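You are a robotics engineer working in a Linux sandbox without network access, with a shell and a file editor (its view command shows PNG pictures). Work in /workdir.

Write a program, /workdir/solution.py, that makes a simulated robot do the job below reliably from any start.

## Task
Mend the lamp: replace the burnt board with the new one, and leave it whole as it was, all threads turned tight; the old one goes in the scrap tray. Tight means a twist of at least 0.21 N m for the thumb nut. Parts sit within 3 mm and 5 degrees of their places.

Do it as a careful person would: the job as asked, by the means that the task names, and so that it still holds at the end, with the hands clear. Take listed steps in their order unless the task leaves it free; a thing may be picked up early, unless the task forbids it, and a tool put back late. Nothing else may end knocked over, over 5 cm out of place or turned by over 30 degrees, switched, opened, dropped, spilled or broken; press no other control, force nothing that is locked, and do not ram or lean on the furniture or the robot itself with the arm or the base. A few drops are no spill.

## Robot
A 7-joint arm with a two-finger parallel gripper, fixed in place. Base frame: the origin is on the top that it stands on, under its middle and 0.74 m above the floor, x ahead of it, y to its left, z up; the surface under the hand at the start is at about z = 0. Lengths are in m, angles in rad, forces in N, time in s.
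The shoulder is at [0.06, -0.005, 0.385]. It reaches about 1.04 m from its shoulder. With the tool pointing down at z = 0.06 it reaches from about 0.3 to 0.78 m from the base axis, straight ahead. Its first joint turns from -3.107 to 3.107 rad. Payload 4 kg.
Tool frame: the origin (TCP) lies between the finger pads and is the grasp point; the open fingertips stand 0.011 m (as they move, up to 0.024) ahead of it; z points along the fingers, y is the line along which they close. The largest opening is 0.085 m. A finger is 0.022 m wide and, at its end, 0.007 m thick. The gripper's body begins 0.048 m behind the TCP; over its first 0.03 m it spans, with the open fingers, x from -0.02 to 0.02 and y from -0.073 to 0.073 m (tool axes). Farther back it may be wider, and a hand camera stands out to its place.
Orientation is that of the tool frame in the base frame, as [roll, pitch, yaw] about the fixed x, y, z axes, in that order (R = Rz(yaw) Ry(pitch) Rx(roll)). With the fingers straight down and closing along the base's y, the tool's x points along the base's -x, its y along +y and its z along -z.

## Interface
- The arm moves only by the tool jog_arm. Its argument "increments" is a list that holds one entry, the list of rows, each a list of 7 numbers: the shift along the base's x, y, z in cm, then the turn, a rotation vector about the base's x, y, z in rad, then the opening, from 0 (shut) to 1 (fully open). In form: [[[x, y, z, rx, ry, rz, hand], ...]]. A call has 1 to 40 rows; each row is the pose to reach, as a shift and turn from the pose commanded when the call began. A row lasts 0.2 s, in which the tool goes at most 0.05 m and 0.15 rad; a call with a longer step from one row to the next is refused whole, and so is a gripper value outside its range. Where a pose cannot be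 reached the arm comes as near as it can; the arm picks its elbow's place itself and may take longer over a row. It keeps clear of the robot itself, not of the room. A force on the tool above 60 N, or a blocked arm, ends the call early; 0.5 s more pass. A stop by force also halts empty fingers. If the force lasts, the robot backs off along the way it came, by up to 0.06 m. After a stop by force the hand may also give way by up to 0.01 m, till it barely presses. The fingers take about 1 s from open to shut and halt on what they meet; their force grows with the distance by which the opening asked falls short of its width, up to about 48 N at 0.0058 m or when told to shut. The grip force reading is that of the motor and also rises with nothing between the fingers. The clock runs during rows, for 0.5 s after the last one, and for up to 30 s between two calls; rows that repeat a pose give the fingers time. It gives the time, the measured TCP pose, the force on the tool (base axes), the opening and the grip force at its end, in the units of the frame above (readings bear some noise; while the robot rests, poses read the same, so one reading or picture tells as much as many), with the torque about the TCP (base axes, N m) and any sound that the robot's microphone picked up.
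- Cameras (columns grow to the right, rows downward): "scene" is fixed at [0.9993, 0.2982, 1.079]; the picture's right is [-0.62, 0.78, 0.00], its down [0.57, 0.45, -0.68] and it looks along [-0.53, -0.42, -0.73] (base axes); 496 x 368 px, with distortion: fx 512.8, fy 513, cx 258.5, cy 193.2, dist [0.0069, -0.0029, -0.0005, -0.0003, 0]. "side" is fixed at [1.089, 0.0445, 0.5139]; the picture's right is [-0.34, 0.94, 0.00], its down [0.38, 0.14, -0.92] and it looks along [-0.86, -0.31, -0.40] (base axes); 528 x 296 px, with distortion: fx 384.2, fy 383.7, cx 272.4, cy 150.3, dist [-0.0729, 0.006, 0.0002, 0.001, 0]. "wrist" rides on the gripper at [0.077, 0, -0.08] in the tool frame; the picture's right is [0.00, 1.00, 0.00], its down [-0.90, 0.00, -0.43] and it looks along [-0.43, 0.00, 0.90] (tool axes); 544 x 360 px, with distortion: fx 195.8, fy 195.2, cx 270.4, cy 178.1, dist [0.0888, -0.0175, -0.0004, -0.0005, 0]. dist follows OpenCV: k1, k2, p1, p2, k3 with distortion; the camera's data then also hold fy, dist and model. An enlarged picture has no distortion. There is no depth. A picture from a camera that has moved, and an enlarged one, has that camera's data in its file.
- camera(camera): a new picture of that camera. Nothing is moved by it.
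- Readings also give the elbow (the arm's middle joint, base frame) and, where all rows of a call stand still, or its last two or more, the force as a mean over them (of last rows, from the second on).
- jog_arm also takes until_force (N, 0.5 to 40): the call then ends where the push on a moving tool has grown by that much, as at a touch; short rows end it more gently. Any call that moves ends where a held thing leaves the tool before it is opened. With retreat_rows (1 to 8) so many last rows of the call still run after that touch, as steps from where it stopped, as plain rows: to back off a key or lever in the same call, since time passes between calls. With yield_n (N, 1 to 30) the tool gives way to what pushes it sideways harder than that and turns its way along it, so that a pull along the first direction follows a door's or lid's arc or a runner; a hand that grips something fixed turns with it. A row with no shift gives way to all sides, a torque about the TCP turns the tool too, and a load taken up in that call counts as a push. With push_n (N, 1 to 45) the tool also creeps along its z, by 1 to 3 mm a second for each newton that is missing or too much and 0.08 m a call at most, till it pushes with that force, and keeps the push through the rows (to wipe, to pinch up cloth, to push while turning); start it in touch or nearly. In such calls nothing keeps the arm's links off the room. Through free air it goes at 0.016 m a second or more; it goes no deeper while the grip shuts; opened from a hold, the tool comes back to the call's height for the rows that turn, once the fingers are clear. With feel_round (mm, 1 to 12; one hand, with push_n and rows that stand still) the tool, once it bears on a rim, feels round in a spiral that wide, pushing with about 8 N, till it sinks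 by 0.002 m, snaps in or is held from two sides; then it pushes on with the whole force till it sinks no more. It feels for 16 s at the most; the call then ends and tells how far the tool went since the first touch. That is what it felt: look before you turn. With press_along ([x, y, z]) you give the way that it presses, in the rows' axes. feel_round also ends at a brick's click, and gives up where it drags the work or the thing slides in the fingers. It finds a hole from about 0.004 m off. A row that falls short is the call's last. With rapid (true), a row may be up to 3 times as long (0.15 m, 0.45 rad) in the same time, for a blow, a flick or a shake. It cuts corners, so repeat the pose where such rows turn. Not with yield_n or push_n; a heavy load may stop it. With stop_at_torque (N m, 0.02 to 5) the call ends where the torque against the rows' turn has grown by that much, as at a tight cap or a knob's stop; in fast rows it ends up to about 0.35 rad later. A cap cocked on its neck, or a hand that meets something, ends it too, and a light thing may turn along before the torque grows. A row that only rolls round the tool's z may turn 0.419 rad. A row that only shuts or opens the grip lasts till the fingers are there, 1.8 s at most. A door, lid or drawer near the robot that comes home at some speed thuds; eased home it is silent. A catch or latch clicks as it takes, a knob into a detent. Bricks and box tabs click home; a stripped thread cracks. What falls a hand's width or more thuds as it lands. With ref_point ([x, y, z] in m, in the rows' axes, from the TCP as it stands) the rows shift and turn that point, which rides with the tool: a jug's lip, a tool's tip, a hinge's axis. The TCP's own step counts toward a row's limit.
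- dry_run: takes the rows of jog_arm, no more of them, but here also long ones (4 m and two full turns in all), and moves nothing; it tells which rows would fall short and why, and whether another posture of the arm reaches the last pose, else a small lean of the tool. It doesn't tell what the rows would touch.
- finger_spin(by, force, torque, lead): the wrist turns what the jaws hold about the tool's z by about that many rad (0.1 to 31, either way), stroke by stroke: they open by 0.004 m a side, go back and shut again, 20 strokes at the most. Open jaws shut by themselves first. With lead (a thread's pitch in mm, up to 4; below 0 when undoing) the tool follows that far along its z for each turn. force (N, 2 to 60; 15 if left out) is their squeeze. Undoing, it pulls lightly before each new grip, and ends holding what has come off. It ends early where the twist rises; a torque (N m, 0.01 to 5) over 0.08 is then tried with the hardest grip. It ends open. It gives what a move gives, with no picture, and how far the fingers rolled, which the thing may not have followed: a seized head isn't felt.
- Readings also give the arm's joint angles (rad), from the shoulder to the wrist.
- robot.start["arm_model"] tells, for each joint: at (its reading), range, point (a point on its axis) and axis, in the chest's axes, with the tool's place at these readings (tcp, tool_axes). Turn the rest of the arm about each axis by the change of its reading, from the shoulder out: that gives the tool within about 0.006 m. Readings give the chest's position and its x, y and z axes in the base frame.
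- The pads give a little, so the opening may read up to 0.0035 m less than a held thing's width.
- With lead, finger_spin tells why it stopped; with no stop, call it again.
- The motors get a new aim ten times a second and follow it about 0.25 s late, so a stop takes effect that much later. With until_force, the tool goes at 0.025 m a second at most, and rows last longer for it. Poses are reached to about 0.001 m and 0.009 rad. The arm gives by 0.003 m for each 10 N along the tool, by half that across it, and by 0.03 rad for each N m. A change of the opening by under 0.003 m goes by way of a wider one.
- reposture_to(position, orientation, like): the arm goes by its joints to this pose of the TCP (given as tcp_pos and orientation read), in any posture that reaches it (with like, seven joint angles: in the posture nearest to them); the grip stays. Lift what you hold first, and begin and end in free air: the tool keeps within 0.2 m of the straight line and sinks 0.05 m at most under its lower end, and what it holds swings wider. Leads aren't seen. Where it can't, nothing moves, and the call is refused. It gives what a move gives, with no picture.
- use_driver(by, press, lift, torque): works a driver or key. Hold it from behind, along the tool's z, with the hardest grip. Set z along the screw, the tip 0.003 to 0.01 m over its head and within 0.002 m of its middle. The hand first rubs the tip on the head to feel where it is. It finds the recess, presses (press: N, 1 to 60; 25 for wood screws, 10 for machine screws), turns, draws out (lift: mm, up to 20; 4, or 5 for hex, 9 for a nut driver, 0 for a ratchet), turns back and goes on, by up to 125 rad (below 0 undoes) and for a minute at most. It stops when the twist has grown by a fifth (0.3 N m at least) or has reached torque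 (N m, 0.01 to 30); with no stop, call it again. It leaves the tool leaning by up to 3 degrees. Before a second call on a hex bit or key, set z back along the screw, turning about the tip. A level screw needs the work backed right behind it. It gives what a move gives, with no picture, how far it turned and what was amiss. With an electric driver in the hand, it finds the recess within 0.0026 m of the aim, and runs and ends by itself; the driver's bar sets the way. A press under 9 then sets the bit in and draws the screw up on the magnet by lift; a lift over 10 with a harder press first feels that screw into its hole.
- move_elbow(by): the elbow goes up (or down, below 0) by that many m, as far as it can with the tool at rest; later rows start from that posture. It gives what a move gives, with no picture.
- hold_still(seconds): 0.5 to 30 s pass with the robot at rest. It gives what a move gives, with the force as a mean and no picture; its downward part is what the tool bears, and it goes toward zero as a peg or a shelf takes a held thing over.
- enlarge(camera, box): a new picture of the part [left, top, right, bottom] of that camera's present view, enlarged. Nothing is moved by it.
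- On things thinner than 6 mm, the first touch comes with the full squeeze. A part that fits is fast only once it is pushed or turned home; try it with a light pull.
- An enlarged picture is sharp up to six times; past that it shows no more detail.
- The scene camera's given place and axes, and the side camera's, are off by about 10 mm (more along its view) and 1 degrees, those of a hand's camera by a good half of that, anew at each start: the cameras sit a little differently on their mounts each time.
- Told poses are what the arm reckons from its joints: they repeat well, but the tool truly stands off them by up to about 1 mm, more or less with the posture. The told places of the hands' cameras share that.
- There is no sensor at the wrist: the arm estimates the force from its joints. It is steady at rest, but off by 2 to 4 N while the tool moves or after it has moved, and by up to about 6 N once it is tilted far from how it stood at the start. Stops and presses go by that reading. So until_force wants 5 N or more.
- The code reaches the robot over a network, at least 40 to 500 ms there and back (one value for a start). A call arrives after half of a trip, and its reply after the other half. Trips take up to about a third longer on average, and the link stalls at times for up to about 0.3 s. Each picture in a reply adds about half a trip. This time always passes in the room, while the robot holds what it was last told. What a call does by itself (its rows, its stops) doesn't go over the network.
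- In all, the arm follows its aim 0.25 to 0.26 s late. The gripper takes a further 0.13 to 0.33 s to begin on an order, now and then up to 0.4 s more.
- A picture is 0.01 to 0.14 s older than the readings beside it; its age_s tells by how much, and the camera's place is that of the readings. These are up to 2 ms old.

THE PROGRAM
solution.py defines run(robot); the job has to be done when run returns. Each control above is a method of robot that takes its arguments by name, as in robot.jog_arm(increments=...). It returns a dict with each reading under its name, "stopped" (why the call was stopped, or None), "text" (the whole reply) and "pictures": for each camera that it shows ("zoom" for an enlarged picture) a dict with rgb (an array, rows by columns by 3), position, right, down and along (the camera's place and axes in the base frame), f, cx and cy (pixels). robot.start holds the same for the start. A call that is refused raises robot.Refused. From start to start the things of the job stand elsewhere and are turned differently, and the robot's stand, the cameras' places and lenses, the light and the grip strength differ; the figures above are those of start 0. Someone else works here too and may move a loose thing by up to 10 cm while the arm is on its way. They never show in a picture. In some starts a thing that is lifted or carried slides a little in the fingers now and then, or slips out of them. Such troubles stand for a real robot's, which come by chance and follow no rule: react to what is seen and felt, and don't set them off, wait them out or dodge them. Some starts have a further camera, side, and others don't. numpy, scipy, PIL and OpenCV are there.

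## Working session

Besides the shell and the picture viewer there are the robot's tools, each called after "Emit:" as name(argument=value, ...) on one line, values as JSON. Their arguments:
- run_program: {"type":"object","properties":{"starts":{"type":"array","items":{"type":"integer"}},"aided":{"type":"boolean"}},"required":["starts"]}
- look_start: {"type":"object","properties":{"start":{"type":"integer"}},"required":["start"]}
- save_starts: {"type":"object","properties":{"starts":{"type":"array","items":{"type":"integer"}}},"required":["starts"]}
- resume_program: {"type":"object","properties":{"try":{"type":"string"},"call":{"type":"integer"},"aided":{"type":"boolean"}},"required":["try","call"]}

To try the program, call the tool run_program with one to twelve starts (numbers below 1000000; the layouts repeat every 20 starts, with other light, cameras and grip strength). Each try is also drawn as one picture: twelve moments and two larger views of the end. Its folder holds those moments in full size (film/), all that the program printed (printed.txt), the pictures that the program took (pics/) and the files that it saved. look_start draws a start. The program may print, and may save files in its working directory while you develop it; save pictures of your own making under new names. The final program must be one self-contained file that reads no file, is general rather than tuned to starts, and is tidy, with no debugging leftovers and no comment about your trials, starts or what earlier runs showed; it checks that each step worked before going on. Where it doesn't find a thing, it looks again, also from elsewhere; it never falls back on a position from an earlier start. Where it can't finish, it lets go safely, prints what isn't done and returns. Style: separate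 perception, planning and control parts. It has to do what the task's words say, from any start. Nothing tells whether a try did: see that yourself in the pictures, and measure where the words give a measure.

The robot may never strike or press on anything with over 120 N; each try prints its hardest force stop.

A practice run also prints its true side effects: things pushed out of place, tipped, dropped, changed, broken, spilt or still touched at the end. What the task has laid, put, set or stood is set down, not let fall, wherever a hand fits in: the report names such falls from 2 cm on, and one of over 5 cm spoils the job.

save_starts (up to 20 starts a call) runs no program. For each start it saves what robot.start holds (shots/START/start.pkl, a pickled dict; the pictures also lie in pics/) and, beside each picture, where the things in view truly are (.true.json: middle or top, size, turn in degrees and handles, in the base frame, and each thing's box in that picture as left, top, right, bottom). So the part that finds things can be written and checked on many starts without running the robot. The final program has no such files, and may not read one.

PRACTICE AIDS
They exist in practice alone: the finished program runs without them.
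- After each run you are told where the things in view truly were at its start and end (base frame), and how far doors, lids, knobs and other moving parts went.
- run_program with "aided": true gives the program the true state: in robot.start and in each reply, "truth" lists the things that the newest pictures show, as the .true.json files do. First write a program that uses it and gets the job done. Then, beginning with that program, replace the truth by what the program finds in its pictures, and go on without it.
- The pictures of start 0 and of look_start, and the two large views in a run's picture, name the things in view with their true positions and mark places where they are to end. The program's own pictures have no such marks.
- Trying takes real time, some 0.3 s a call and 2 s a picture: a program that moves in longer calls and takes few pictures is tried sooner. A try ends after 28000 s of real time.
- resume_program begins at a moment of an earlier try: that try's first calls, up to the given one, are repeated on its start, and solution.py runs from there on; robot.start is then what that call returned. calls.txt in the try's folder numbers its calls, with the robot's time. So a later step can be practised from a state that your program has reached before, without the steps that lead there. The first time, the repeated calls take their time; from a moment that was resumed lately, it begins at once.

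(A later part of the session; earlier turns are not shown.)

View /workdir/tmp/m.png

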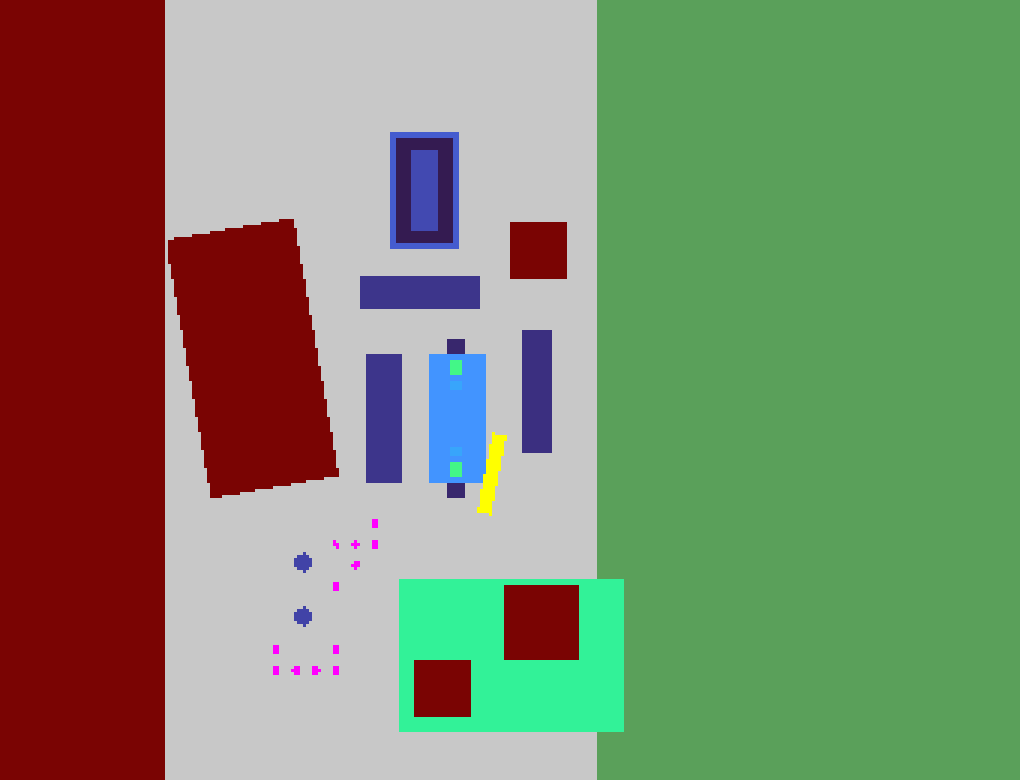

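```bash
cd /workdir && ls && wc -l src/*
```

```text
__pycache__
bak
bench.py
bench2.py
bench3.py
build.py
dev.py
edit.py
exp.py
mont.py
pics
runs
shots
solution.py
src
start0
t1.py
t10.py
t11.py
t12.py
t13.py
t14.py
t15.py
t16.py
t17.py
t18.py
t19.py
t2.py
t20.py
t21.py
t22.py
t23.py
t24.py
t25.py
t26.py
t27.py
t28.py
t29.py
t3.py
t4.py
t5.py
t6.py
t7.py
t8.py
t9.py
tmp
xlib.py
   143 src/00_head.py
   218 src/10_models.py
   252 src/20_vision.py
   178 src/25_colour.py
   115 src/30_recognise.py
   483 src/40_planning.py
   101 src/50_control.py
   155 src/60_scout.py
   284 src/65_hands.py
   174 src/70_job.py
   102 src/95_dev.py
    34 src/96_dev_scen.py
  2239 total
```

```bash
cd /workdir && cp -r src bak/src_0045 && cat src/00_head.py src/10_models.py
```

```text
"""Mend the UV lamp: take it apart, swap the burnt board for the new one and build it up again.

Perception fits wire models of the parts to the wrist camera's pictures, planning picks grasps,
parking places and paths, control moves the arm, and the job strings the steps together.
Lengths are in metres and angles in radians; a pose is a 4 x 4 matrix in the base frame.
"""
import collections
import contextlib
import copy
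import functools
import itertools

import cv2
import numpy as np
from scipy import ndimage
from scipy.spatial.transform import Rotation

MM = 0.001
DEG = np.pi / 180
X, Y, Z = np.eye(3)


class Trouble(Exception):
    """A step did not work out and may be tried again."""


class GiveUp(Exception):
    """The job cannot be finished."""


# ======================================================================================
# Geometry
# ======================================================================================

def turn(vector):
    return cv2.Rodrigues(np.asarray(vector, float))[0]


def turn_between(start, end):
    """The rotation vector, in base axes, that takes one pose's axes to another's."""
    return Rotation.from_matrix(end[:3, :3] @ start[:3, :3].T).as_rotvec()


def pose(position=(0, 0, 0), rotation=np.eye(3)):
    result = np.eye(4)
    result[:3, :3], result[:3, 3] = rotation, position
    return result


def flat_pose(x, y, z, yaw):
    return pose((x, y, z), turn(Z * yaw))


def inverse(p):
    return pose(-p[:3, :3].T @ p[:3, 3], p[:3, :3].T)


def apply(p, points):
    return np.asarray(points) @ p[:3, :3].T + p[:3, 3]


def apply_all(poses, points):
    """The points as each of many poses carries them: poses x points x 3."""
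    return np.asarray(points) @ poses[:, :3, :3].transpose(0, 2, 1) + poses[:, None, :3, 3]


def shifted(p, shift):
    return pose(p[:3, 3] + shift, p[:3, :3])


def at_height(p, z):
    return shifted(p, Z * (z - p[2, 3]))


def turned(p, vector, about=None):
    """The pose turned about base axes through a point (its own origin unless given)."""
    about = p[:3, 3] if about is None else np.asarray(about)
    rotation = turn(vector)
    return pose(about + rotation @ (p[:3, 3] - about), rotation @ p[:3, :3])


def moved(p, twist, axes):
    """The pose shifted by twist[:3] and turned on the spot by twist[3:], both in the given axes."""
    return pose(p[:3, 3] + axes @ twist[:3], turn(axes @ twist[3:6]) @ p[:3, :3])


def moved_all(p, twists, axes):
    poses = np.tile(p, (len(twists), 1, 1))
    poses[:, :3, :3] = Rotation.from_rotvec(twists[:, 3:] @ axes.T).as_matrix() @ p[:3, :3]
    poses[:, :3, 3] += twists[:, :3] @ axes.T
    return poses


def unit(vector):
    return np.asarray(vector, float) / max(np.linalg.norm(vector), 1e-12)


def wrap(angle):
    return (angle + np.pi) % (2 * np.pi) - np.pi


def bearing(vector):
    return float(np.arctan2(vector[1], vector[0]))


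def heading(angle):
    return np.array([np.cos(angle), np.sin(angle), 0.0])


def angle_between(a, b):
    return float(np.arccos(np.clip(unit(a) @ unit(b), -1, 1)))


def distance(a, b):
    return float(np.linalg.norm(a[:3, 3] - b[:3, 3]))


def separation(a, b):
    """How far two poses are apart, as the shift of a point a bar's half length from their origin."""
    return distance(a, b) + 0.08 * np.linalg.norm(turn_between(a, b))


def box_corners(low, high):
    return np.array(list(itertools.product(*zip(low, high))), float)


def box_points(low, high, step):
    """A lattice that fills a box."""
    axes = [np.linspace(a, b, int(np.ceil(abs(b - a) / step)) + 1) for a, b in zip(low, high)]
    return np.stack(np.meshgrid(*axes, indexing="ij"), -1).reshape(-1, 3)


def box_distance(points, corners):
    """How far points lie outside an upright box; inside it, less than zero."""
    beyond = np.maximum(corners.min(0) - points, points - corners.max(0))
    return np.linalg.norm(np.maximum(beyond, 0), axis=1) + np.minimum(beyond.max(1), 0)


def hand_pose(position, yaw, lean=0.0):
    """Fingers down, the camera's side towards yaw, the fingertips leaning that way by lean."""
    return pose(position, turn(Z * yaw) @ turn(-Y * lean) @ np.diag([1.0, -1.0, -1.0]))


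# ======================================================================================
# The things: the lamp's parts, the tray and the hand
# ======================================================================================

BASE_HALF, TAB_HALF = np.array([0.105, 0.045, 0.055]), np.array([0.132, 0.014, 0.008])
STUD_X, STUD_TOP, STUD_HOLE = 0.085, 0.115, 3.8 * MM
PIN_X, PIN_TOP = 0.054, 0.063
TRAY_FLOOR, TRAY_WALL = 0.004, 0.006
NUT_HEAD, NUT_NECK = 13.85 * MM, -2.2 * MM
THREAD_PITCH, THREAD_TURNS = 1 * MM, 6
TIGHT_TORQUE = 0.21
FULL_OPENING = 0.085


class Wires:
    """Points along a thing's edges, each with its tangent and the normals of its two faces."""

    def __init__(self):
        self.rows = np.zeros((0, 4, 3))

    def line(self, start, end, face, other_face, step=2.5 * MM):
        start, end = np.asarray(start, float), np.asarray(end, float)
        length = np.linalg.norm(end - start)
        count = max(2, int(length / (6 * MM if length > 0.06 else step)))
        shares = (np.arange(count) + 1) / (count + 1)
        rows = [(start + s * (end - start), unit(end - start), face, other_face) for s in shares]
        self.rows = np.concatenate([self.rows, rows])
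        return self

    def box(self, half):
        for along, a, b in ((X, Y, Z), (Y, Z, X), (Z, X, Y)):
            for i, j in itertools.product((-1, 1), repeat=2):
                self.line((i * a + j * b - along) * half, (i * a + j * b + along) * half, i * a, j * b)
        return self

    def ring(self, centre, radius, face, count, rim=False):
        """A circle round z: the rim of a cylinder, or else the mouth of a hole."""
        spokes = [heading(a) for a in np.arange(count) * 2 * np.pi / count]
        rows = [(np.add(centre, radius * s), np.cross(Z, s), face, s if rim else face) for s in spokes]
        self.rows = np.concatenate([self.rows, rows])
        return self

    def frame(self, half, face, rim=False):
        """A level rectangle with a corner at half: the rim of a block, or else a line on a face."""
        for out, along in ((X, Y), (-X, Y), (Y, X), (-Y, X)):
            self.line((out - along + Z) * half, (out + along + Z) * half, face, out if rim else face)
        return self


class Shape:
    """A kind of thing, about the middle of its box: x along its length, z up.

    tint is its colour class, found at the points tinted; face is the class of the middle of its top.
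    A plain box with no such face is reversible: it is the same upside down.
    """

    def __init__(self, size, tint, wires, tinted, solids=None, face=None):
        self.size, self.tint, self.wires, self.tinted, self.face = np.array(size), tint, wires.rows, tinted, face
        self.half = self.size / 2
        self.round, self.reversible = size[0] == size[1], solids is None and face is None
        self.solids = solids or [box_corners(-self.half, self.half)]
        self.corners = np.concatenate(self.solids)
        self.body = self.corners if self.round else box_points(-self.half, self.half, 0.015)
        self.filling = np.concatenate([box_points(box.min(0), box.max(0), 0.008) for box in self.solids])
        self.filling = np.vstack([self.corners, 0 * Z]) if self.round else self.filling
        self.middle = box_points(self.half * (-0.6, -0.5, 1), self.half * (0.6, 0.5, 1), 0.012)
        fringe = self.half + 0.012
        self.fringe = np.array([fringe[0] * heading(a) for a in np.arange(12) * np.pi / 6]) if self.round else \
            border_points(fringe[0], fringe[1], 0.02)


def border_points(half_x, half_y, step):
    points = box_points((-half_x, -half_y, 0), (half_x, half_y, 0), step)
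    return points[np.isclose(np.abs(points[:, :2]), (half_x, half_y)).any(1)]


def end_points(start, end, half_y):
    points = box_points((start, -half_y, 0), (end, half_y, 0), 0.012)
    return np.concatenate([points, -points])


def bar_wires(half, hole_x, hole_radius):
    wires = Wires().box(half)
    for end, face in itertools.product((-1, 1), repeat=2):
        wires.ring((end * hole_x, 0, face * half[2]), hole_radius, face * Z, 20)
    return wires


def frame_shape(thickness, tint, opening_y):
    """A bar with an oblong opening and a hole for each stud."""
    half = np.array([0.098, 0.024, thickness / 2])
    wires = bar_wires(half, STUD_X, STUD_HOLE)
    for face in (-1, 1):
        wires.frame((0.06, opening_y, face * half[2]), face * Z)
    return Shape(2 * half, tint, wires, np.concatenate([border_points(0.093, 0.0195, 0.02), end_points(0.07, 0.07, 0.008)]))


def board_shape(face):
    """A copper block with a hole for each pin and the circuit on its top."""
    half = np.array([0.065, 0.018, 0.009])
    wires = bar_wires(half, PIN_X, 3.2 * MM).frame((0.049, 0.016, half[2]), Z)
    return Shape(2 * half, "copper", wires, end_points(0.055, 0.061, 0.012) + 4 * MM * Z, face=face)


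def shield_shape():
    """A plate with a skirt down each long side."""
    half, wall = np.array([0.105, 0.029, 0.007]), 4 * MM
    under, inner = half[2] - wall, half[1] - wall
    wires = Wires()
    for s in (-1, 1):
        for z, face in ((half[2], Z), (-half[2], -Z)):
            wires.line((-half[0], s * half[1], z), (half[0], s * half[1], z), face, s * Y)
        for z, face in ((half[2], Z), (under, -Z)):
            wires.line((s * half[0], -inner, z), (s * half[0], inner, z), face, s * X)
            wires.ring((s * STUD_X, 0, z), STUD_HOLE, face, 24)
    solids = [box_corners((-half[0], -half[1], under), half)]
    solids += [box_corners((-half[0], s * inner, -half[2]), (half[0], s * half[1], under)) for s in (-1, 1)]
    return Shape(2 * half, "amber", wires, border_points(0.099, 0.022, 0.022) + under * Z, solids)


def nut_shape():
    """A knurled head on a short collar."""
    head, collar, top, neck = NUT_HEAD, 7 * MM, 10 * MM, NUT_NECK
    wires = Wires().ring(top * Z, head - 0.3 * MM, Z, 40, rim=True).ring(neck * Z, head, -Z, 40, rim=True)
    wires.ring(top * Z, 3.2 * MM, Z, 24).ring(-top * Z, 3.2 * MM, -Z, 24).ring(-top * Z, collar, -Z, 16, rim=True)
    for angle in np.arange(24) * np.pi / 12:
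        sides = heading(angle - np.pi / 24), heading(angle + np.pi / 24)
        wires.line(head * heading(angle) + neck * Z, head * heading(angle) + top * Z, *sides, step=1.3 * MM)
    spokes = np.array([heading(a) for a in np.arange(12) * np.pi / 6])
    solids = [np.concatenate([spokes * r + Z * z for z in span]) for r, span in ((head, (neck, top)), (collar, (-top, neck)))]
    return Shape((0.028, 0.028, 0.02), "black", wires, solids[0] * (0.75, 0.75, 0.8), solids)


def tray_shape():
    half = np.array([0.095, 0.055, 0.015])
    solids = [box_corners(-half, (half[0], half[1], TRAY_FLOOR - half[2]))]
    for out, along in ((X, Y), (-X, Y), (Y, X), (-Y, X)):
        solids.append(box_corners((out - along - Z) * half - TRAY_WALL * out, (out + along + Z) * half))
    wires = Wires().frame(half - (2.3 * MM, 2.3 * MM, 0), Z, rim=True)
    return Shape(2 * half, "red", wires, border_points(0.083, 0.043, 0.02) + 8 * MM * Z, solids)


NEW_BOARD, BURNT_BOARD = board_shape("circuit"), board_shape("scorched")
REFLECTOR, WINDOW = frame_shape(0.014, "metal", 0.0115), frame_shape(0.012, "blue", 0.015)
SHIELD, NUT, TRAY = shield_shape(), nut_shape(), tray_shape()

# Height of each part's middle in the lamp as built.
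SEAT_HEIGHT = {NEW_BOARD: 0.064, BURNT_BOARD: 0.064, REFLECTOR: 0.080, WINDOW: 0.093, SHIELD: 0.096, NUT: 0.113}

# What stays on the bench when the lamp is apart: base and tabs, and on them the studs and the pins.
BASE_BLOCKS = [box_corners(half * (-1, -1, 0), half) for half in (BASE_HALF, TAB_HALF)]
BASE_SOLIDS = BASE_BLOCKS + [box_corners((side * x - half, -half, 0), (side * x + half, half, top)) for side in (-1, 1)
                             for x, half, top in ((STUD_X, 8 * MM, STUD_TOP), (PIN_X, 6 * MM, PIN_TOP))]

# The robot's own stand, with the distance that the arm keeps from it: plate, mast and the arm's column.
STAND_SOLIDS = [box_corners((-0.12, -0.139, 0), (0.129, 0.229, 0.11)), box_corners((-0.095, 0.115, 0), (-0.005, 0.205, 1)),
                box_corners((0, -0.065, 0), (0.12, 0.055, 0.5))]


class Thing:
    """A loose thing: where it was last seen, its seat in the lamp and its parking spot."""

    def __init__(self, name, shape, place=None):
        self.name, self.shape, self.pose, self.seat, self.spot = name, shape, place, None, None
        self.lost, self.handled = place is None, False

    def seated(self):
        """Whether the part is in its place in the lamp; a nut may still stand at the top of its thread."""
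        if self.seat is None or self.lost:
            return False
        offset = inverse(self.seat) @ self.pose
        if self.shape.round:
            return (np.linalg.norm(offset[:2, 3]) < 6 * MM and offset[2, 2] > np.cos(20 * DEG)
                    and -4 * MM < offset[2, 3] < THREAD_TURNS * THREAD_PITCH + 3.5 * MM)
        hole = 0.85 * self.shape.half * X
        return np.abs(np.abs(apply(offset, [hole, -hole])) - hole).max() < 5 * MM and offset[2, 2] > np.cos(8 * DEG)

    def on_its_face(self):
        """Whether it is a bar that lies upside down."""
        return not self.shape.round and self.pose[2, 2] < -0.7

    def solids(self, place=None):
        return [apply(self.pose if place is None else place, solid) for solid in self.shape.solids]


def fingertip_reach(opening):
    """How far the fingertips stand ahead of the TCP; they swing forward as the fingers close."""
    swing = opening / 0.1143 - 0.094
    return 0.011 + 0.055 * (np.sqrt(1 - swing ** 2) - 0.76)


def finger_solids(opening):
    """Convex pieces, in the tool frame, that cover the fingers and the palm."""
    gap, tip = opening / 2, fingertip_reach(opening)
    solids = [box_corners((-0.02, -0.035, -0.1), (0.02, 0.035, -0.056))]
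    for side in (np.array([1, 1, 1]), np.array([1, -1, 1])):
        pad = box_corners((-0.011, gap, tip - 0.04), (0.011, gap + 0.007, tip))
        backing = box_corners((-0.011, gap + 0.004, tip - 0.04), (0.011, gap + 0.014, tip - 0.012))
        joint = box_corners((-0.016, gap + 0.001, tip - 0.055), (0.016, gap + 0.022, tip - 0.043))
        knuckle = box_corners((-0.02, 0.01, -0.1), (0.02, 0.06, -0.075))
        solids += [np.concatenate([pad, backing]) * side, np.concatenate([joint, knuckle]) * side]
    return solids


@functools.lru_cache(None)
def hand_points(opening):
    """Points, in the tool frame, on the parts of the hand that could meet something."""
    gap, tip = opening / 2, fingertip_reach(opening)
    finger = np.concatenate([box_points((-0.011, gap, tip), (0.011, gap + 0.008, tip), 0.011),
                             box_points((-0.011, gap, tip - 0.026), (0.011, gap + 0.015, tip - 0.013), 0.015),
                             box_points((-0.017, gap, tip - 0.043), (0.017, gap + 0.026, tip - 0.043), 0.017)])
    palm = box_points((-0.02, -0.073, -0.064), (0.02, 0.073, -0.048), 0.02)
    body = [0.046 * heading(a) - depth * Z for a in np.arange(16) * np.pi / 8 for depth in (0.08, 0.095, 0.11, 0.13, 0.15, 0.2, 0.3)]
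    camera = box_points((0.06, -0.03, -0.14), (0.105, 0.03, -0.06), 0.03)
    plug = box_points((-0.065, -0.025, -0.15), (-0.065, 0.025, -0.105), 0.025)
    return np.concatenate([finger, finger * (1, -1, 1), palm, body, camera, plug])
```

```bash
cd /workdir && cat src/20_vision.py src/25_colour.py
```

```text
# ======================================================================================
# Perception: pictures and edge fitting
# ======================================================================================

def sample(image, pixels):
    """The image's values at (column, row) positions of any leading shape, interpolated."""
    flat = np.nan_to_num(pixels.reshape(-1, 2), nan=-1.0).astype(np.float32)
    count = len(flat)
    grid = np.resize(flat, (count // 1024 + 1, 1024, 2))
    values = cv2.remap(image, grid, None, cv2.INTER_LINEAR, borderMode=cv2.BORDER_CONSTANT)
    return values.reshape(-1, *image.shape[2:])[:count].reshape(pixels.shape[:-1] + image.shape[2:])


class View:
    """One picture with its camera. told is the camera's pose as reported, pose the best estimate.

    Edges are sought in steps of grain pixels, so that a close-up is searched about as far as a plain picture.
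    """

    def __init__(self, picture, tone=None):
        self.rgb = picture["rgb"].astype(np.float32)
        self.tone = bench_tone(self.rgb) if tone is None else tone
        self.classes = {name: image.astype(np.float32) for name, image in colour_classes(self.rgb, self.tone).items()}
        self.focal = np.array([picture["f"], picture.get("fy", picture["f"])])
        self.centre = np.array([picture["cx"], picture["cy"]])
        self.dist = np.array(picture.get("dist", np.zeros(5)), float)
        axes = np.array([picture["right"], picture["down"], picture["along"]]).T
        self.told = pose(picture["position"], Rotation.from_matrix(axes).as_matrix())
        self.pose = self.told
        self.grain = max(1.0, self.focal[0] / 300)
        self.shades = 220 * np.sqrt(cv2.GaussianBlur(self.rgb, (0, 0), 0.6 * self.grain - 0.5) / 128 + 0.08)
        self.open = np.ones(self.rgb.shape[:2], np.float32)

    def project(self, points, camera=None):
        """Pixels of base-frame points; points behind or far beside the camera fall off the picture."""
        camera = self.pose if camera is None else camera
        local = (np.asarray(points) - camera[:3, 3]) @ camera[:3, :3]
        depth = np.maximum(local[..., 2], 1e-3)
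        x, y = local[..., 0] / depth, local[..., 1] / depth
        square = np.minimum(x * x + y * y, 3.0)
        k1, k2, p1, p2, k3 = self.dist
        radial = 1 + square * (k1 + square * (k2 + square * k3))
        u = x * radial + 2 * p1 * x * y + p2 * (square + 2 * x * x)
        v = y * radial + p1 * (square + 2 * y * y) + 2 * p2 * x * y
        pixels = np.clip(np.stack([u, v], -1) * self.focal + self.centre, -5000, 5000)
        return np.where(local[..., 2:] > 1e-3, pixels, -5000.0)

    def rays(self, pixels):
        """Directions, in the base frame, in which these pixels look."""
        matrix = np.array([[self.focal[0], 0, self.centre[0]], [0, self.focal[1], self.centre[1]], [0, 0, 1]])
        flat = cv2.undistortPoints(np.asarray(pixels, float).reshape(-1, 1, 2), matrix, self.dist)[:, 0]
        return np.column_stack([flat, np.ones(len(flat))]) @ self.pose[:3, :3].T

    def on_level(self, pixels, z):
        """Where the pixels' rays reach a height."""
        rays, eye = self.rays(pixels), self.pose[:3, 3]
        return eye + rays * ((z - eye[2]) / np.minimum(rays[:, 2], -1e-3))[:, None]

    def paint(self, solids):
        """The mask of convex solids, given by their corners in the base frame."""
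        mask = np.zeros(self.rgb.shape[:2], np.uint8)
        for corners in solids:
            pairs = np.array(list(itertools.combinations(corners, 2))) if len(corners) <= 16 else None
            points = corners if pairs is None else np.concatenate([corners, pairs.mean(1)])
            ahead = (points - self.pose[:3, 3]) @ self.pose[:3, 2] > 5 * MM
            if ahead.sum() >= 3:
                hull = cv2.convexHull(np.round(self.project(points[ahead]) * 8).astype(np.int32))
                cv2.fillConvexPoly(mask, hull, 1, shift=3)
        return mask

    def without(self, solids):
        """The same view with these solids masked out."""
        view = copy.copy(self)
        view.open = self.open * (1 - cv2.dilate(self.paint(solids), np.ones((7, 7), np.uint8)))
        return view

    def shows(self, pixels):
        return sample(self.open, pixels) > 0.99


# The mix of red, green and blue that rises from a part's surroundings into the part.
TINT_MIX = {"amber": (1, -0.3, -0.7), "copper": (1, -0.2, -0.8), "blue": (-1, 0.2, 0.8), "red": (1, -0.8, -0.2)}


def visible_wires(shape, place, view, camera=None):
    """The wire points that face the camera: their indices, pixels, normals and whether they are outline.

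    The normals lie in the picture; on the outline they point away from the part.
    """
    camera = view.pose if camera is None else camera
    points, tangents, faces, others = shape.wires.transpose(1, 0, 2)
    sight = apply(inverse(place), camera[:3, 3]) - points
    sight /= np.linalg.norm(sight, axis=1, keepdims=True)
    facing, other_facing = (sight * faces).sum(1), (sight * others).sum(1)
    outline = (facing > 0) != (other_facing > 0)
    visible = outline | (np.minimum(facing, other_facing) > 0.25)
    if shape.round:
        run = (NUT_NECK - points[:, 2]) / (sight[:, 2] + 1e-9)
        under_head = np.linalg.norm((points + run[:, None] * sight)[:, :2], axis=1) < NUT_HEAD + 1 * MM
        visible &= ~((points[:, 2] < NUT_NECK - 1 * MM) & (run > 0) & under_head)
        visible &= (np.abs(tangents[:, 2]) < 0.5) | outline & (np.abs(sight[:, 2]) < 0.8)
    index = np.flatnonzero(visible)
    pixels, along, out = (view.project(apply(place, points[index] + step), camera)
                          for step in (0, MM * tangents[index], MM * (faces + others)[index]))
    along -= pixels
    normals = along[:, ::-1] * (1, -1) / np.maximum(np.linalg.norm(along, axis=1, keepdims=True), 1e-6)
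    normals *= np.where(((out - pixels) * normals).sum(1) < 0, -1, 1)[:, None]
    shown = view.shows(pixels + 2 * normals) & view.shows(pixels - 2 * normals)
    return index[shown], pixels[shown], normals[shown], outline[index][shown]


def search_edges(view, shape, pixels, normals, outline, reach):
    """For each wire point, the offset (in grains) along its normal to the likeliest edge, and that edge's contrast."""
    step = 0.5
    offsets = np.arange(-reach - 1, reach + 1.01, step)
    spots = pixels[:, None] + view.grain * offsets[None, :, None] * normals[:, None]
    colours = sample(view.shades, spots)
    slope = colours[:, 2:] - colours[:, :-2]
    contrast = np.linalg.norm(slope, axis=2)
    if shape.tint in TINT_MIX and shape is not BURNT_BOARD:
        inward = -slope @ np.array(TINT_MIX[shape.tint], np.float32)
        contrast = np.where(outline[:, None], contrast * np.clip(0.25 + 3 * inward / (contrast + 2), 0.25, 1), contrast)
    shown = view.shows(spots)
    contrast = contrast * (shown[:, 2:] & shown[:, :-2])
    before, middle, after = contrast[:, :-2], contrast[:, 1:-1], contrast[:, 2:]
    offsets = offsets[2:-2]
    peaks = np.sqrt(middle) * ((middle >= before) & (middle >= after)) * np.exp(-0.5 * (offsets / reach) ** 2)
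    rows, best = np.arange(len(pixels)), peaks.argmax(1)
    a, b, c = before[rows, best], middle[rows, best], after[rows, best]
    fine = np.clip(0.5 * (a - c) / np.minimum(a - 2 * b + c, -1e-3), -0.5, 0.5)
    return offsets[best] + step * fine, b * (peaks[rows, best] > 0)


def wire_weights(shape, index, outline):
    """What each wire point counts among the edges that run along a part and among those across it."""
    along = np.abs(shape.wires[index, 1, 0]) > 0.75
    return np.column_stack([along, ~along]) * np.where(outline, 1.0, 0.3)[:, None]


def edge_support(items):
    """How well wire models lie on edges, from 0 to 1; items lists (view, camera pose, shape, shape's pose).

    The few edges that run across a part count as much as the many that run along it.
    """
    hits, counts = np.zeros(2), np.zeros(2)
    for view, camera, shape, place in items:
        index, pixels, normals, outline = visible_wires(shape, place, view, camera)
        if len(index):
            offset, contrast = search_edges(view, shape, pixels, normals, outline, 2)
            above_grain = ramp(contrast * sample(view.shades, pixels).mean(1) / 220, 3, 7)
            weights = wire_weights(shape, index, outline)
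            hits, counts = hits + (ramp(np.abs(offset), 1.4, 0.6) * above_grain) @ weights, counts + weights.sum(0)
    return float(np.sqrt(np.prod(hits / np.maximum(counts, 4))))


def fit_edges(scene, spread, reaches):
    """Finds the parameters that lay the wire models on the pictures' edges.

    scene(parameters) lists (view, camera pose, shape, shape's pose); the parameters start at zero and
    are expected within spread. Returns them with the support that the edges give them.
    """
    spread, scaled = np.asarray(spread, float), np.zeros(len(spread))
    for reach in reaches:
        matches = []
        for number, (view, camera, shape, place) in enumerate(scene(scaled * spread)):
            index, pixels, normals, outline = visible_wires(shape, place, view, camera)
            if len(index):
                offset, contrast = search_edges(view, shape, pixels, normals, outline, reach)
                weight = ramp(contrast, 3, 15) * np.where(outline, 1.0, 0.4)
                normals = normals / view.grain
                matches.append((number, shape.wires[index, 0], normals, (pixels * normals).sum(1) + offset, weight))
        if not matches:
            break

        def misfit(values):
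            items = scene(values * spread)
            return np.concatenate([(items[n][0].project(apply(items[n][3], points), items[n][1]) * normals).sum(1) - goal
                                   for n, points, normals, goal, _ in matches])

        weights = np.concatenate([match[4] for match in matches])
        residual = misfit(scaled)
        slopes = np.stack([(misfit(scaled + 1e-3 * e) - residual) / 1e-3 for e in np.eye(len(scaled))], 1)
        change = np.zeros(len(scaled))
        for softness in np.geomspace(reach, max(0.25 * reach, 0.4), 5):
            trust = weights / (1 + ((residual + slopes @ change) / softness) ** 2) ** 2
            weighted = slopes * trust[:, None]
            change = -np.linalg.solve(weighted.T @ slopes + np.eye(len(scaled)), weighted.T @ residual + scaled)
        scaled = scaled + change
    return scaled * spread, edge_support(scene(scaled * spread))


def edge_scores(shape, place, others, views):
    """A quick rating of many poses close to one pose, by the contrast across their wires."""
    sums, counts = np.zeros((len(others), 2)), np.zeros(2)
    for view in views:
        index, _, normals, outline = visible_wires(shape, place, view)
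        if len(index):
            pixels = view.project(apply_all(others, shape.wires[index, 0]))
            inner, outer = (pixels + side * view.grain * normals for side in (-1.2, 1.2))
            contrast = np.linalg.norm(sample(view.shades, inner) - sample(view.shades, outer), axis=2)
            contrast *= view.shows(inner) & view.shows(outer)
            weights = wire_weights(shape, index, outline)
            sums, counts = sums + (contrast / (contrast + 15)) @ weights, counts + weights.sum(0)
    return np.sqrt(np.prod(sums / np.maximum(counts, 7), axis=1))


def fit_pose(shape, guess, views, spread, axes):
    """Refines a thing's pose; spread says how far it may shift along and turn about the axes.

    Where the plain fit is weak, it is started again from the best of many poses round it.
    """
    def fit(start, reaches):
        twist, support = fit_edges(lambda t: [(v, v.pose, shape, moved(start, t, axes)) for v in views], spread, reaches)
        return moved(start, twist, axes), support

    place, support = fit(guess, (6, 4, 3, 2, 2))
    if support < 0.9:
        scatter = spread * ((1, 1, 1, 1, 1, 0) if shape.round else (2, 0.05, 1.3, 0.3, 1.7, 0.05))
        twists = np.random.default_rng(0).normal(size=(2500, 6)) * scatter
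        others = moved_all(place, twists, axes)
        scores = edge_scores(shape, place, others, views)
        for _ in range(3):
            best = scores.argmax()
            other, other_support = fit(others[best], (3, 2, 2))
            if other_support > support + 0.03:
                place, support = other, other_support
            scores[np.linalg.norm((twists - twists[best]) * (1, 1, 1, 0.05, 0.05, 0.05), axis=1) < 3 * MM] = 0
    return place, support


def calibrate(views, guess):
    """The closed lamp's pose and the wrist camera's error on its mount, from views all round it.

    Returns them with the support that the edges give them.
    """
    def fit(lamp):
        def unpack(values):
            return moved(lamp, np.r_[values[:3], 0, 0, values[3]], np.eye(3)), pose(values[4:7], turn(values[7:]))

        def scene(values):
            place, error = unpack(values)
            things = [(SHIELD, place @ pose(Z * SEAT_HEIGHT[SHIELD]))]
            things += [(NUT, place @ pose((s * STUD_X, 0, SEAT_HEIGHT[NUT]))) for s in (-1, 1)]
            return [(view, view.told @ error, *thing) for view in views for thing in things]

        spread = [0.02, 0.02, 0.3 * MM, 5 * DEG] + [6 * MM] * 3 + [0.7 * DEG] * 3
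        values, support = fit_edges(scene, spread, (12, 10, 8, 6, 4, 3, 2, 2, 1.5))
        return (*unpack(values), support)

    return max((fit(guess @ pose(X * shift)) for shift in np.arange(-3, 4) * 0.012), key=lambda result: result[2])


# ======================================================================================
# Perception: colours, searching and the lie of the bench
# ======================================================================================

def ramp(value, zero, one):
    return np.clip((value - zero) / (one - zero), 0, 1)


def log_colours(rgb):
    """Redness and blueness against green, and lightness, all as logarithms."""
    smooth = cv2.GaussianBlur(rgb, (0, 0), 0.8) + 4
    return np.log(smooth[..., 0] / smooth[..., 1]), np.log(smooth[..., 2] / smooth[..., 1]), np.log(smooth.mean(2))


def bench_tone(rgb):
    """The bench's log colour: the bluest of the common greys in a wide picture."""
    red, blue, light = log_colours(rgb)
    lit = light > np.log(45)
    counts, reds, blues = np.histogram2d(red[lit], blue[lit], bins=40, range=[[-0.28, 0.12], [-0.18, 0.22]])
    counts = ndimage.gaussian_filter(counts, 1.5, mode="constant")
    peaks = np.argwhere((counts == ndimage.maximum_filter(counts, 5)) & (counts >= 0.15 * counts.max()))
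    i, j = max(peaks, key=lambda peak: peak[1] - peak[0])
    near = lit & (np.hypot(red - reds[i] - 0.005, blue - blues[j] - 0.005) < 0.04)
    return np.array([np.median(c[near]) for c in (red, blue, light)]) if near.any() else np.array([0, 0, np.log(128)])


def colour_classes(rgb, tone):
    """How much each pixel belongs to each class of colour, judged against the bench's tone."""
    red, blue, light = (channel - float(level) for channel, level in zip(log_colours(rgb), tone))
    glare = ramp(light, 0.3, 0.45) * ramp(red - blue, 0.06, 0.12)
    grey = ramp(red - blue, 0.07, 0.13) * ramp(red, 0.32, 0.22) * ramp(blue, -0.45, -0.33)
    green = ramp(red, 0.09, 0.03) * ramp(blue, -0.11, -0.19)
    return {
        "bench": ramp(np.abs(red - blue), 0.115, 0.075) * ramp(np.abs(red + blue), 0.13, 0.08) * ramp(light, -1.1, -0.8),
        "floor": ramp(red, 0.13, 0.08) * ramp(blue, -0.2, -0.26) * ramp(light, -1.1, -0.8),
        "amber": np.maximum(ramp(red, 0.45, 0.7) * ramp(blue, -0.45, -0.75), 0.3 * glare),
        "copper": ramp(red, 0.17, 0.3) * ramp(blue, -0.16, -0.3) * ramp(blue, -1.4, -1.0) * ramp(red + blue, 0.75, 0.5),
        "red": ramp(red, 0.45, 0.7) * ramp(blue, -0.5, -0.3),
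        "blue": ramp(blue - red, 0.15, 0.3),
        "metal": np.maximum(grey * ramp(light, -1.6, -1.2), glare),
        "black": np.maximum(grey * ramp(light, 0.1, -0.15), ramp(light, -0.8, -1.1) * ramp(np.abs(red), 0.45, 0.3)),
        "circuit": np.maximum(green, 0.8 * glare),
        "scorched": np.maximum(ramp(red - blue, 0.2, 0.35) * (1 - green), np.maximum(ramp(light, -0.8, -1.1), 0.6 * glare)),
    }


def likeness(shape, places, views, apart=True):
    """How well each of these poses (n x 4 x 4) of a shape explains the views' colours, up to 1.

    With apart, the colour must also end where the shape does.
    """
    def mean(view, name, points):
        pixels = view.project(points)
        seen = sample(view.open, pixels)
        return (sample(view.classes[name], pixels) * seen).sum(1) / (seen.sum(1) + 1e-6), seen.mean(1)

    tinted, middle = apply_all(places, shape.tinted), apply_all(places, shape.middle)
    fringe = places[:, None, :3, 3] + shape.fringe if shape.round else apply_all(places, shape.fringe)
    total, weight = 0.0, 0.0
    for view in views:
        inside, seen = mean(view, shape.tint, tinted)
        if shape.face:
            shows_face = ((view.pose[:3, 3] - places[:, :3, 3]) * places[:, :3, 2]).sum(1) > 0.03
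            top = np.where(shows_face, mean(view, shape.face, middle)[0], mean(view, shape.tint, middle)[0])
            inside = np.sqrt(inside * top)
        if apart:
            inside = inside * (1 - mean(view, shape.tint, fringe)[0]) * (0.8 + 0.2 * mean(view, "bench", fringe)[0])
        total, weight = total + seen ** 2 * inside, weight + seen ** 2
    return total / np.maximum(weight, 0.7 if apart else 0.15)


def resting_height(shape, attitude):
    return -(shape.corners @ attitude[2]).min()


def hunches(shape, views, attitude, level, count=6000):
    """Poses at a given attitude and height that each lay one tinted point on a pixel of that tint."""
    random, found = np.random.default_rng(1), []
    for view in views:
        pixels = np.argwhere(view.classes[shape.tint] * view.open > 0.6)[:, ::-1]
        if len(pixels):
            places = np.tile(np.eye(4), (count, 1, 1))
            places[:, :3, :3] = Rotation.from_rotvec(np.outer(random.uniform(-np.pi, np.pi, count), Z)).as_matrix() @ attitude
            anchors = np.einsum("nij,nj->ni", places[:, :3, :3], random.choice(shape.tinted, count))
            places[:, :3, 3] = view.on_level(random.choice(pixels, count), level + anchors[:, 2]) - anchors
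            places[:, 2, 3] = level
            found.append(places)
    return np.concatenate(found) if found else np.zeros((0, 4, 4))


def polish(shape, place, views, spread, axes=np.eye(3), rounds=7):
    """Climbs to the likeliest pose nearby; spread is per shift along and turn about the axes."""
    random, centre, spread = np.random.default_rng(2), np.zeros(6), np.asarray(spread, float)
    for _ in range(rounds):
        twists = centre + random.normal(size=(200, 6)) * spread
        elite = twists[np.argsort(-likeness(shape, moved_all(place, twists, axes), views))[:20]]
        centre, spread = elite.mean(0), 0.8 * elite.std(0) + 0.2 * spread
    place = moved(place, centre, axes)
    return place, float(likeness(shape, place[None], views)[0])


def search(shape, views, level=None, attitude=np.eye(3), allowed=None, count=3):
    """The likeliest few places of a shape that lies level, as (pose, likeness), the best first."""
    level = resting_height(shape, attitude) if level is None else level
    places = hunches(shape, views, attitude, level)
    places = places[np.linalg.norm(places[:, :2, 3], axis=1) < 1.2]
    places = places[allowed(places[:, :3, 3])] if allowed else places
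    scores = likeness(shape, places, views) if len(places) else np.zeros(0)
    found = []
    while len(found) < count and len(scores) and scores.max() > 0.1:
        best = places[scores.argmax()]
        found.append(polish(shape, best, views, [6 * MM, 6 * MM, 0, 0, 0, 6 * DEG]))
        scores[np.linalg.norm(places[:, :3, 3] - best[:3, 3], axis=1) < 0.6 * shape.size[0] + 0.01] = 0
    return sorted(found, key=lambda item: -item[1])


class Terrain:
    """Heights over the bench. Whatever a ray crosses on its way to the bench or the floor is free."""

    CELL, CORNER, CELLS, TALL = 5 * MM, np.array([-0.5, -1.0]), 400, 0.29

    def __init__(self):
        steps = np.arange(self.CELLS) * self.CELL
        self.points = np.stack(np.meshgrid(steps + self.CORNER[0], steps + self.CORNER[1], [0.0], indexing="ij"), -1)[:, :, 0]
        self.height = np.full((self.CELLS,) * 2, self.TALL, np.float32)
        self.bench = np.zeros(self.height.shape, bool)

    def at(self, grid, points):
        cells = np.clip(np.rint((points[..., :2] - self.CORNER) / self.CELL).astype(int), 0, self.CELLS - 1)
        return grid[cells[..., 0], cells[..., 1]]

    def footprint(self, corners, margin=0.0):
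        mask = np.zeros(self.height.shape, np.uint8)
        outline = cv2.convexHull(np.rint((corners[:, 1::-1] - self.CORNER[::-1]) / self.CELL * 8).astype(np.int32))
        cv2.fillConvexPoly(mask, outline, 1, shift=3)
        if margin:
            cv2.polylines(mask, [outline], True, 1, int(round(2 * margin / self.CELL)), shift=3)
        return mask > 0

    def carve(self, view):
        def solid_area(name):
            mask = (cv2.GaussianBlur(view.classes[name], (0, 0), 1.5) > 0.5).astype(np.uint8)
            mask = cv2.morphologyEx(mask, cv2.MORPH_CLOSE, np.ones((5, 5), np.uint8))
            return cv2.morphologyEx(mask, cv2.MORPH_OPEN, np.ones((7, 7), np.uint8))

        bench, floor = solid_area("bench"), solid_area("floor")
        ground = cv2.morphologyEx(bench | floor, cv2.MORPH_CLOSE, np.ones((5, 5), np.uint8))
        ground, bench = (cv2.erode(mask * view.open, np.ones((3, 3), np.uint8)) for mask in (ground, bench))
        eye = view.pose[:3, 3]
        sideways = np.linalg.norm(self.points[..., :2] - eye[:2], axis=2)
        for level in np.arange(0, min(self.TALL, eye[2] - 0.05), 0.01):
            cells = np.nonzero((self.height > level) & (sideways < 1.3 * (eye[2] - level)))
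            free = sample(ground, view.project(self.points[cells] + level * Z)) > 0.99
            self.height[cells[0][free], cells[1][free]] = level
        cells = np.nonzero(sideways < 1.3 * eye[2])
        self.bench[cells] |= sample(bench, view.project(self.points[cells])) > 0.99

    def explain(self, corners):
        """Takes a known thing out of the heights: its model stands in for it."""
        under = self.footprint(corners)
        beside = self.footprint(corners, 0.02) & (self.height < corners[:, 2].max() + 0.03)
        self.height[under | beside] = 0
        self.bench |= under | beside

    def block(self, corners, height):
        """Enters something that was felt but not seen."""
        under = self.footprint(corners)
        self.height[under] = np.maximum(self.height[under], height)

    def surface(self, solids):
        """The heights, widened by a cell, with these known solids on them."""
        grid = ndimage.maximum_filter(self.height, 3)
        for corners in solids:
            under = self.footprint(corners)
            grid[under] = np.maximum(grid[under], corners[:, 2].max())
        return grid
```

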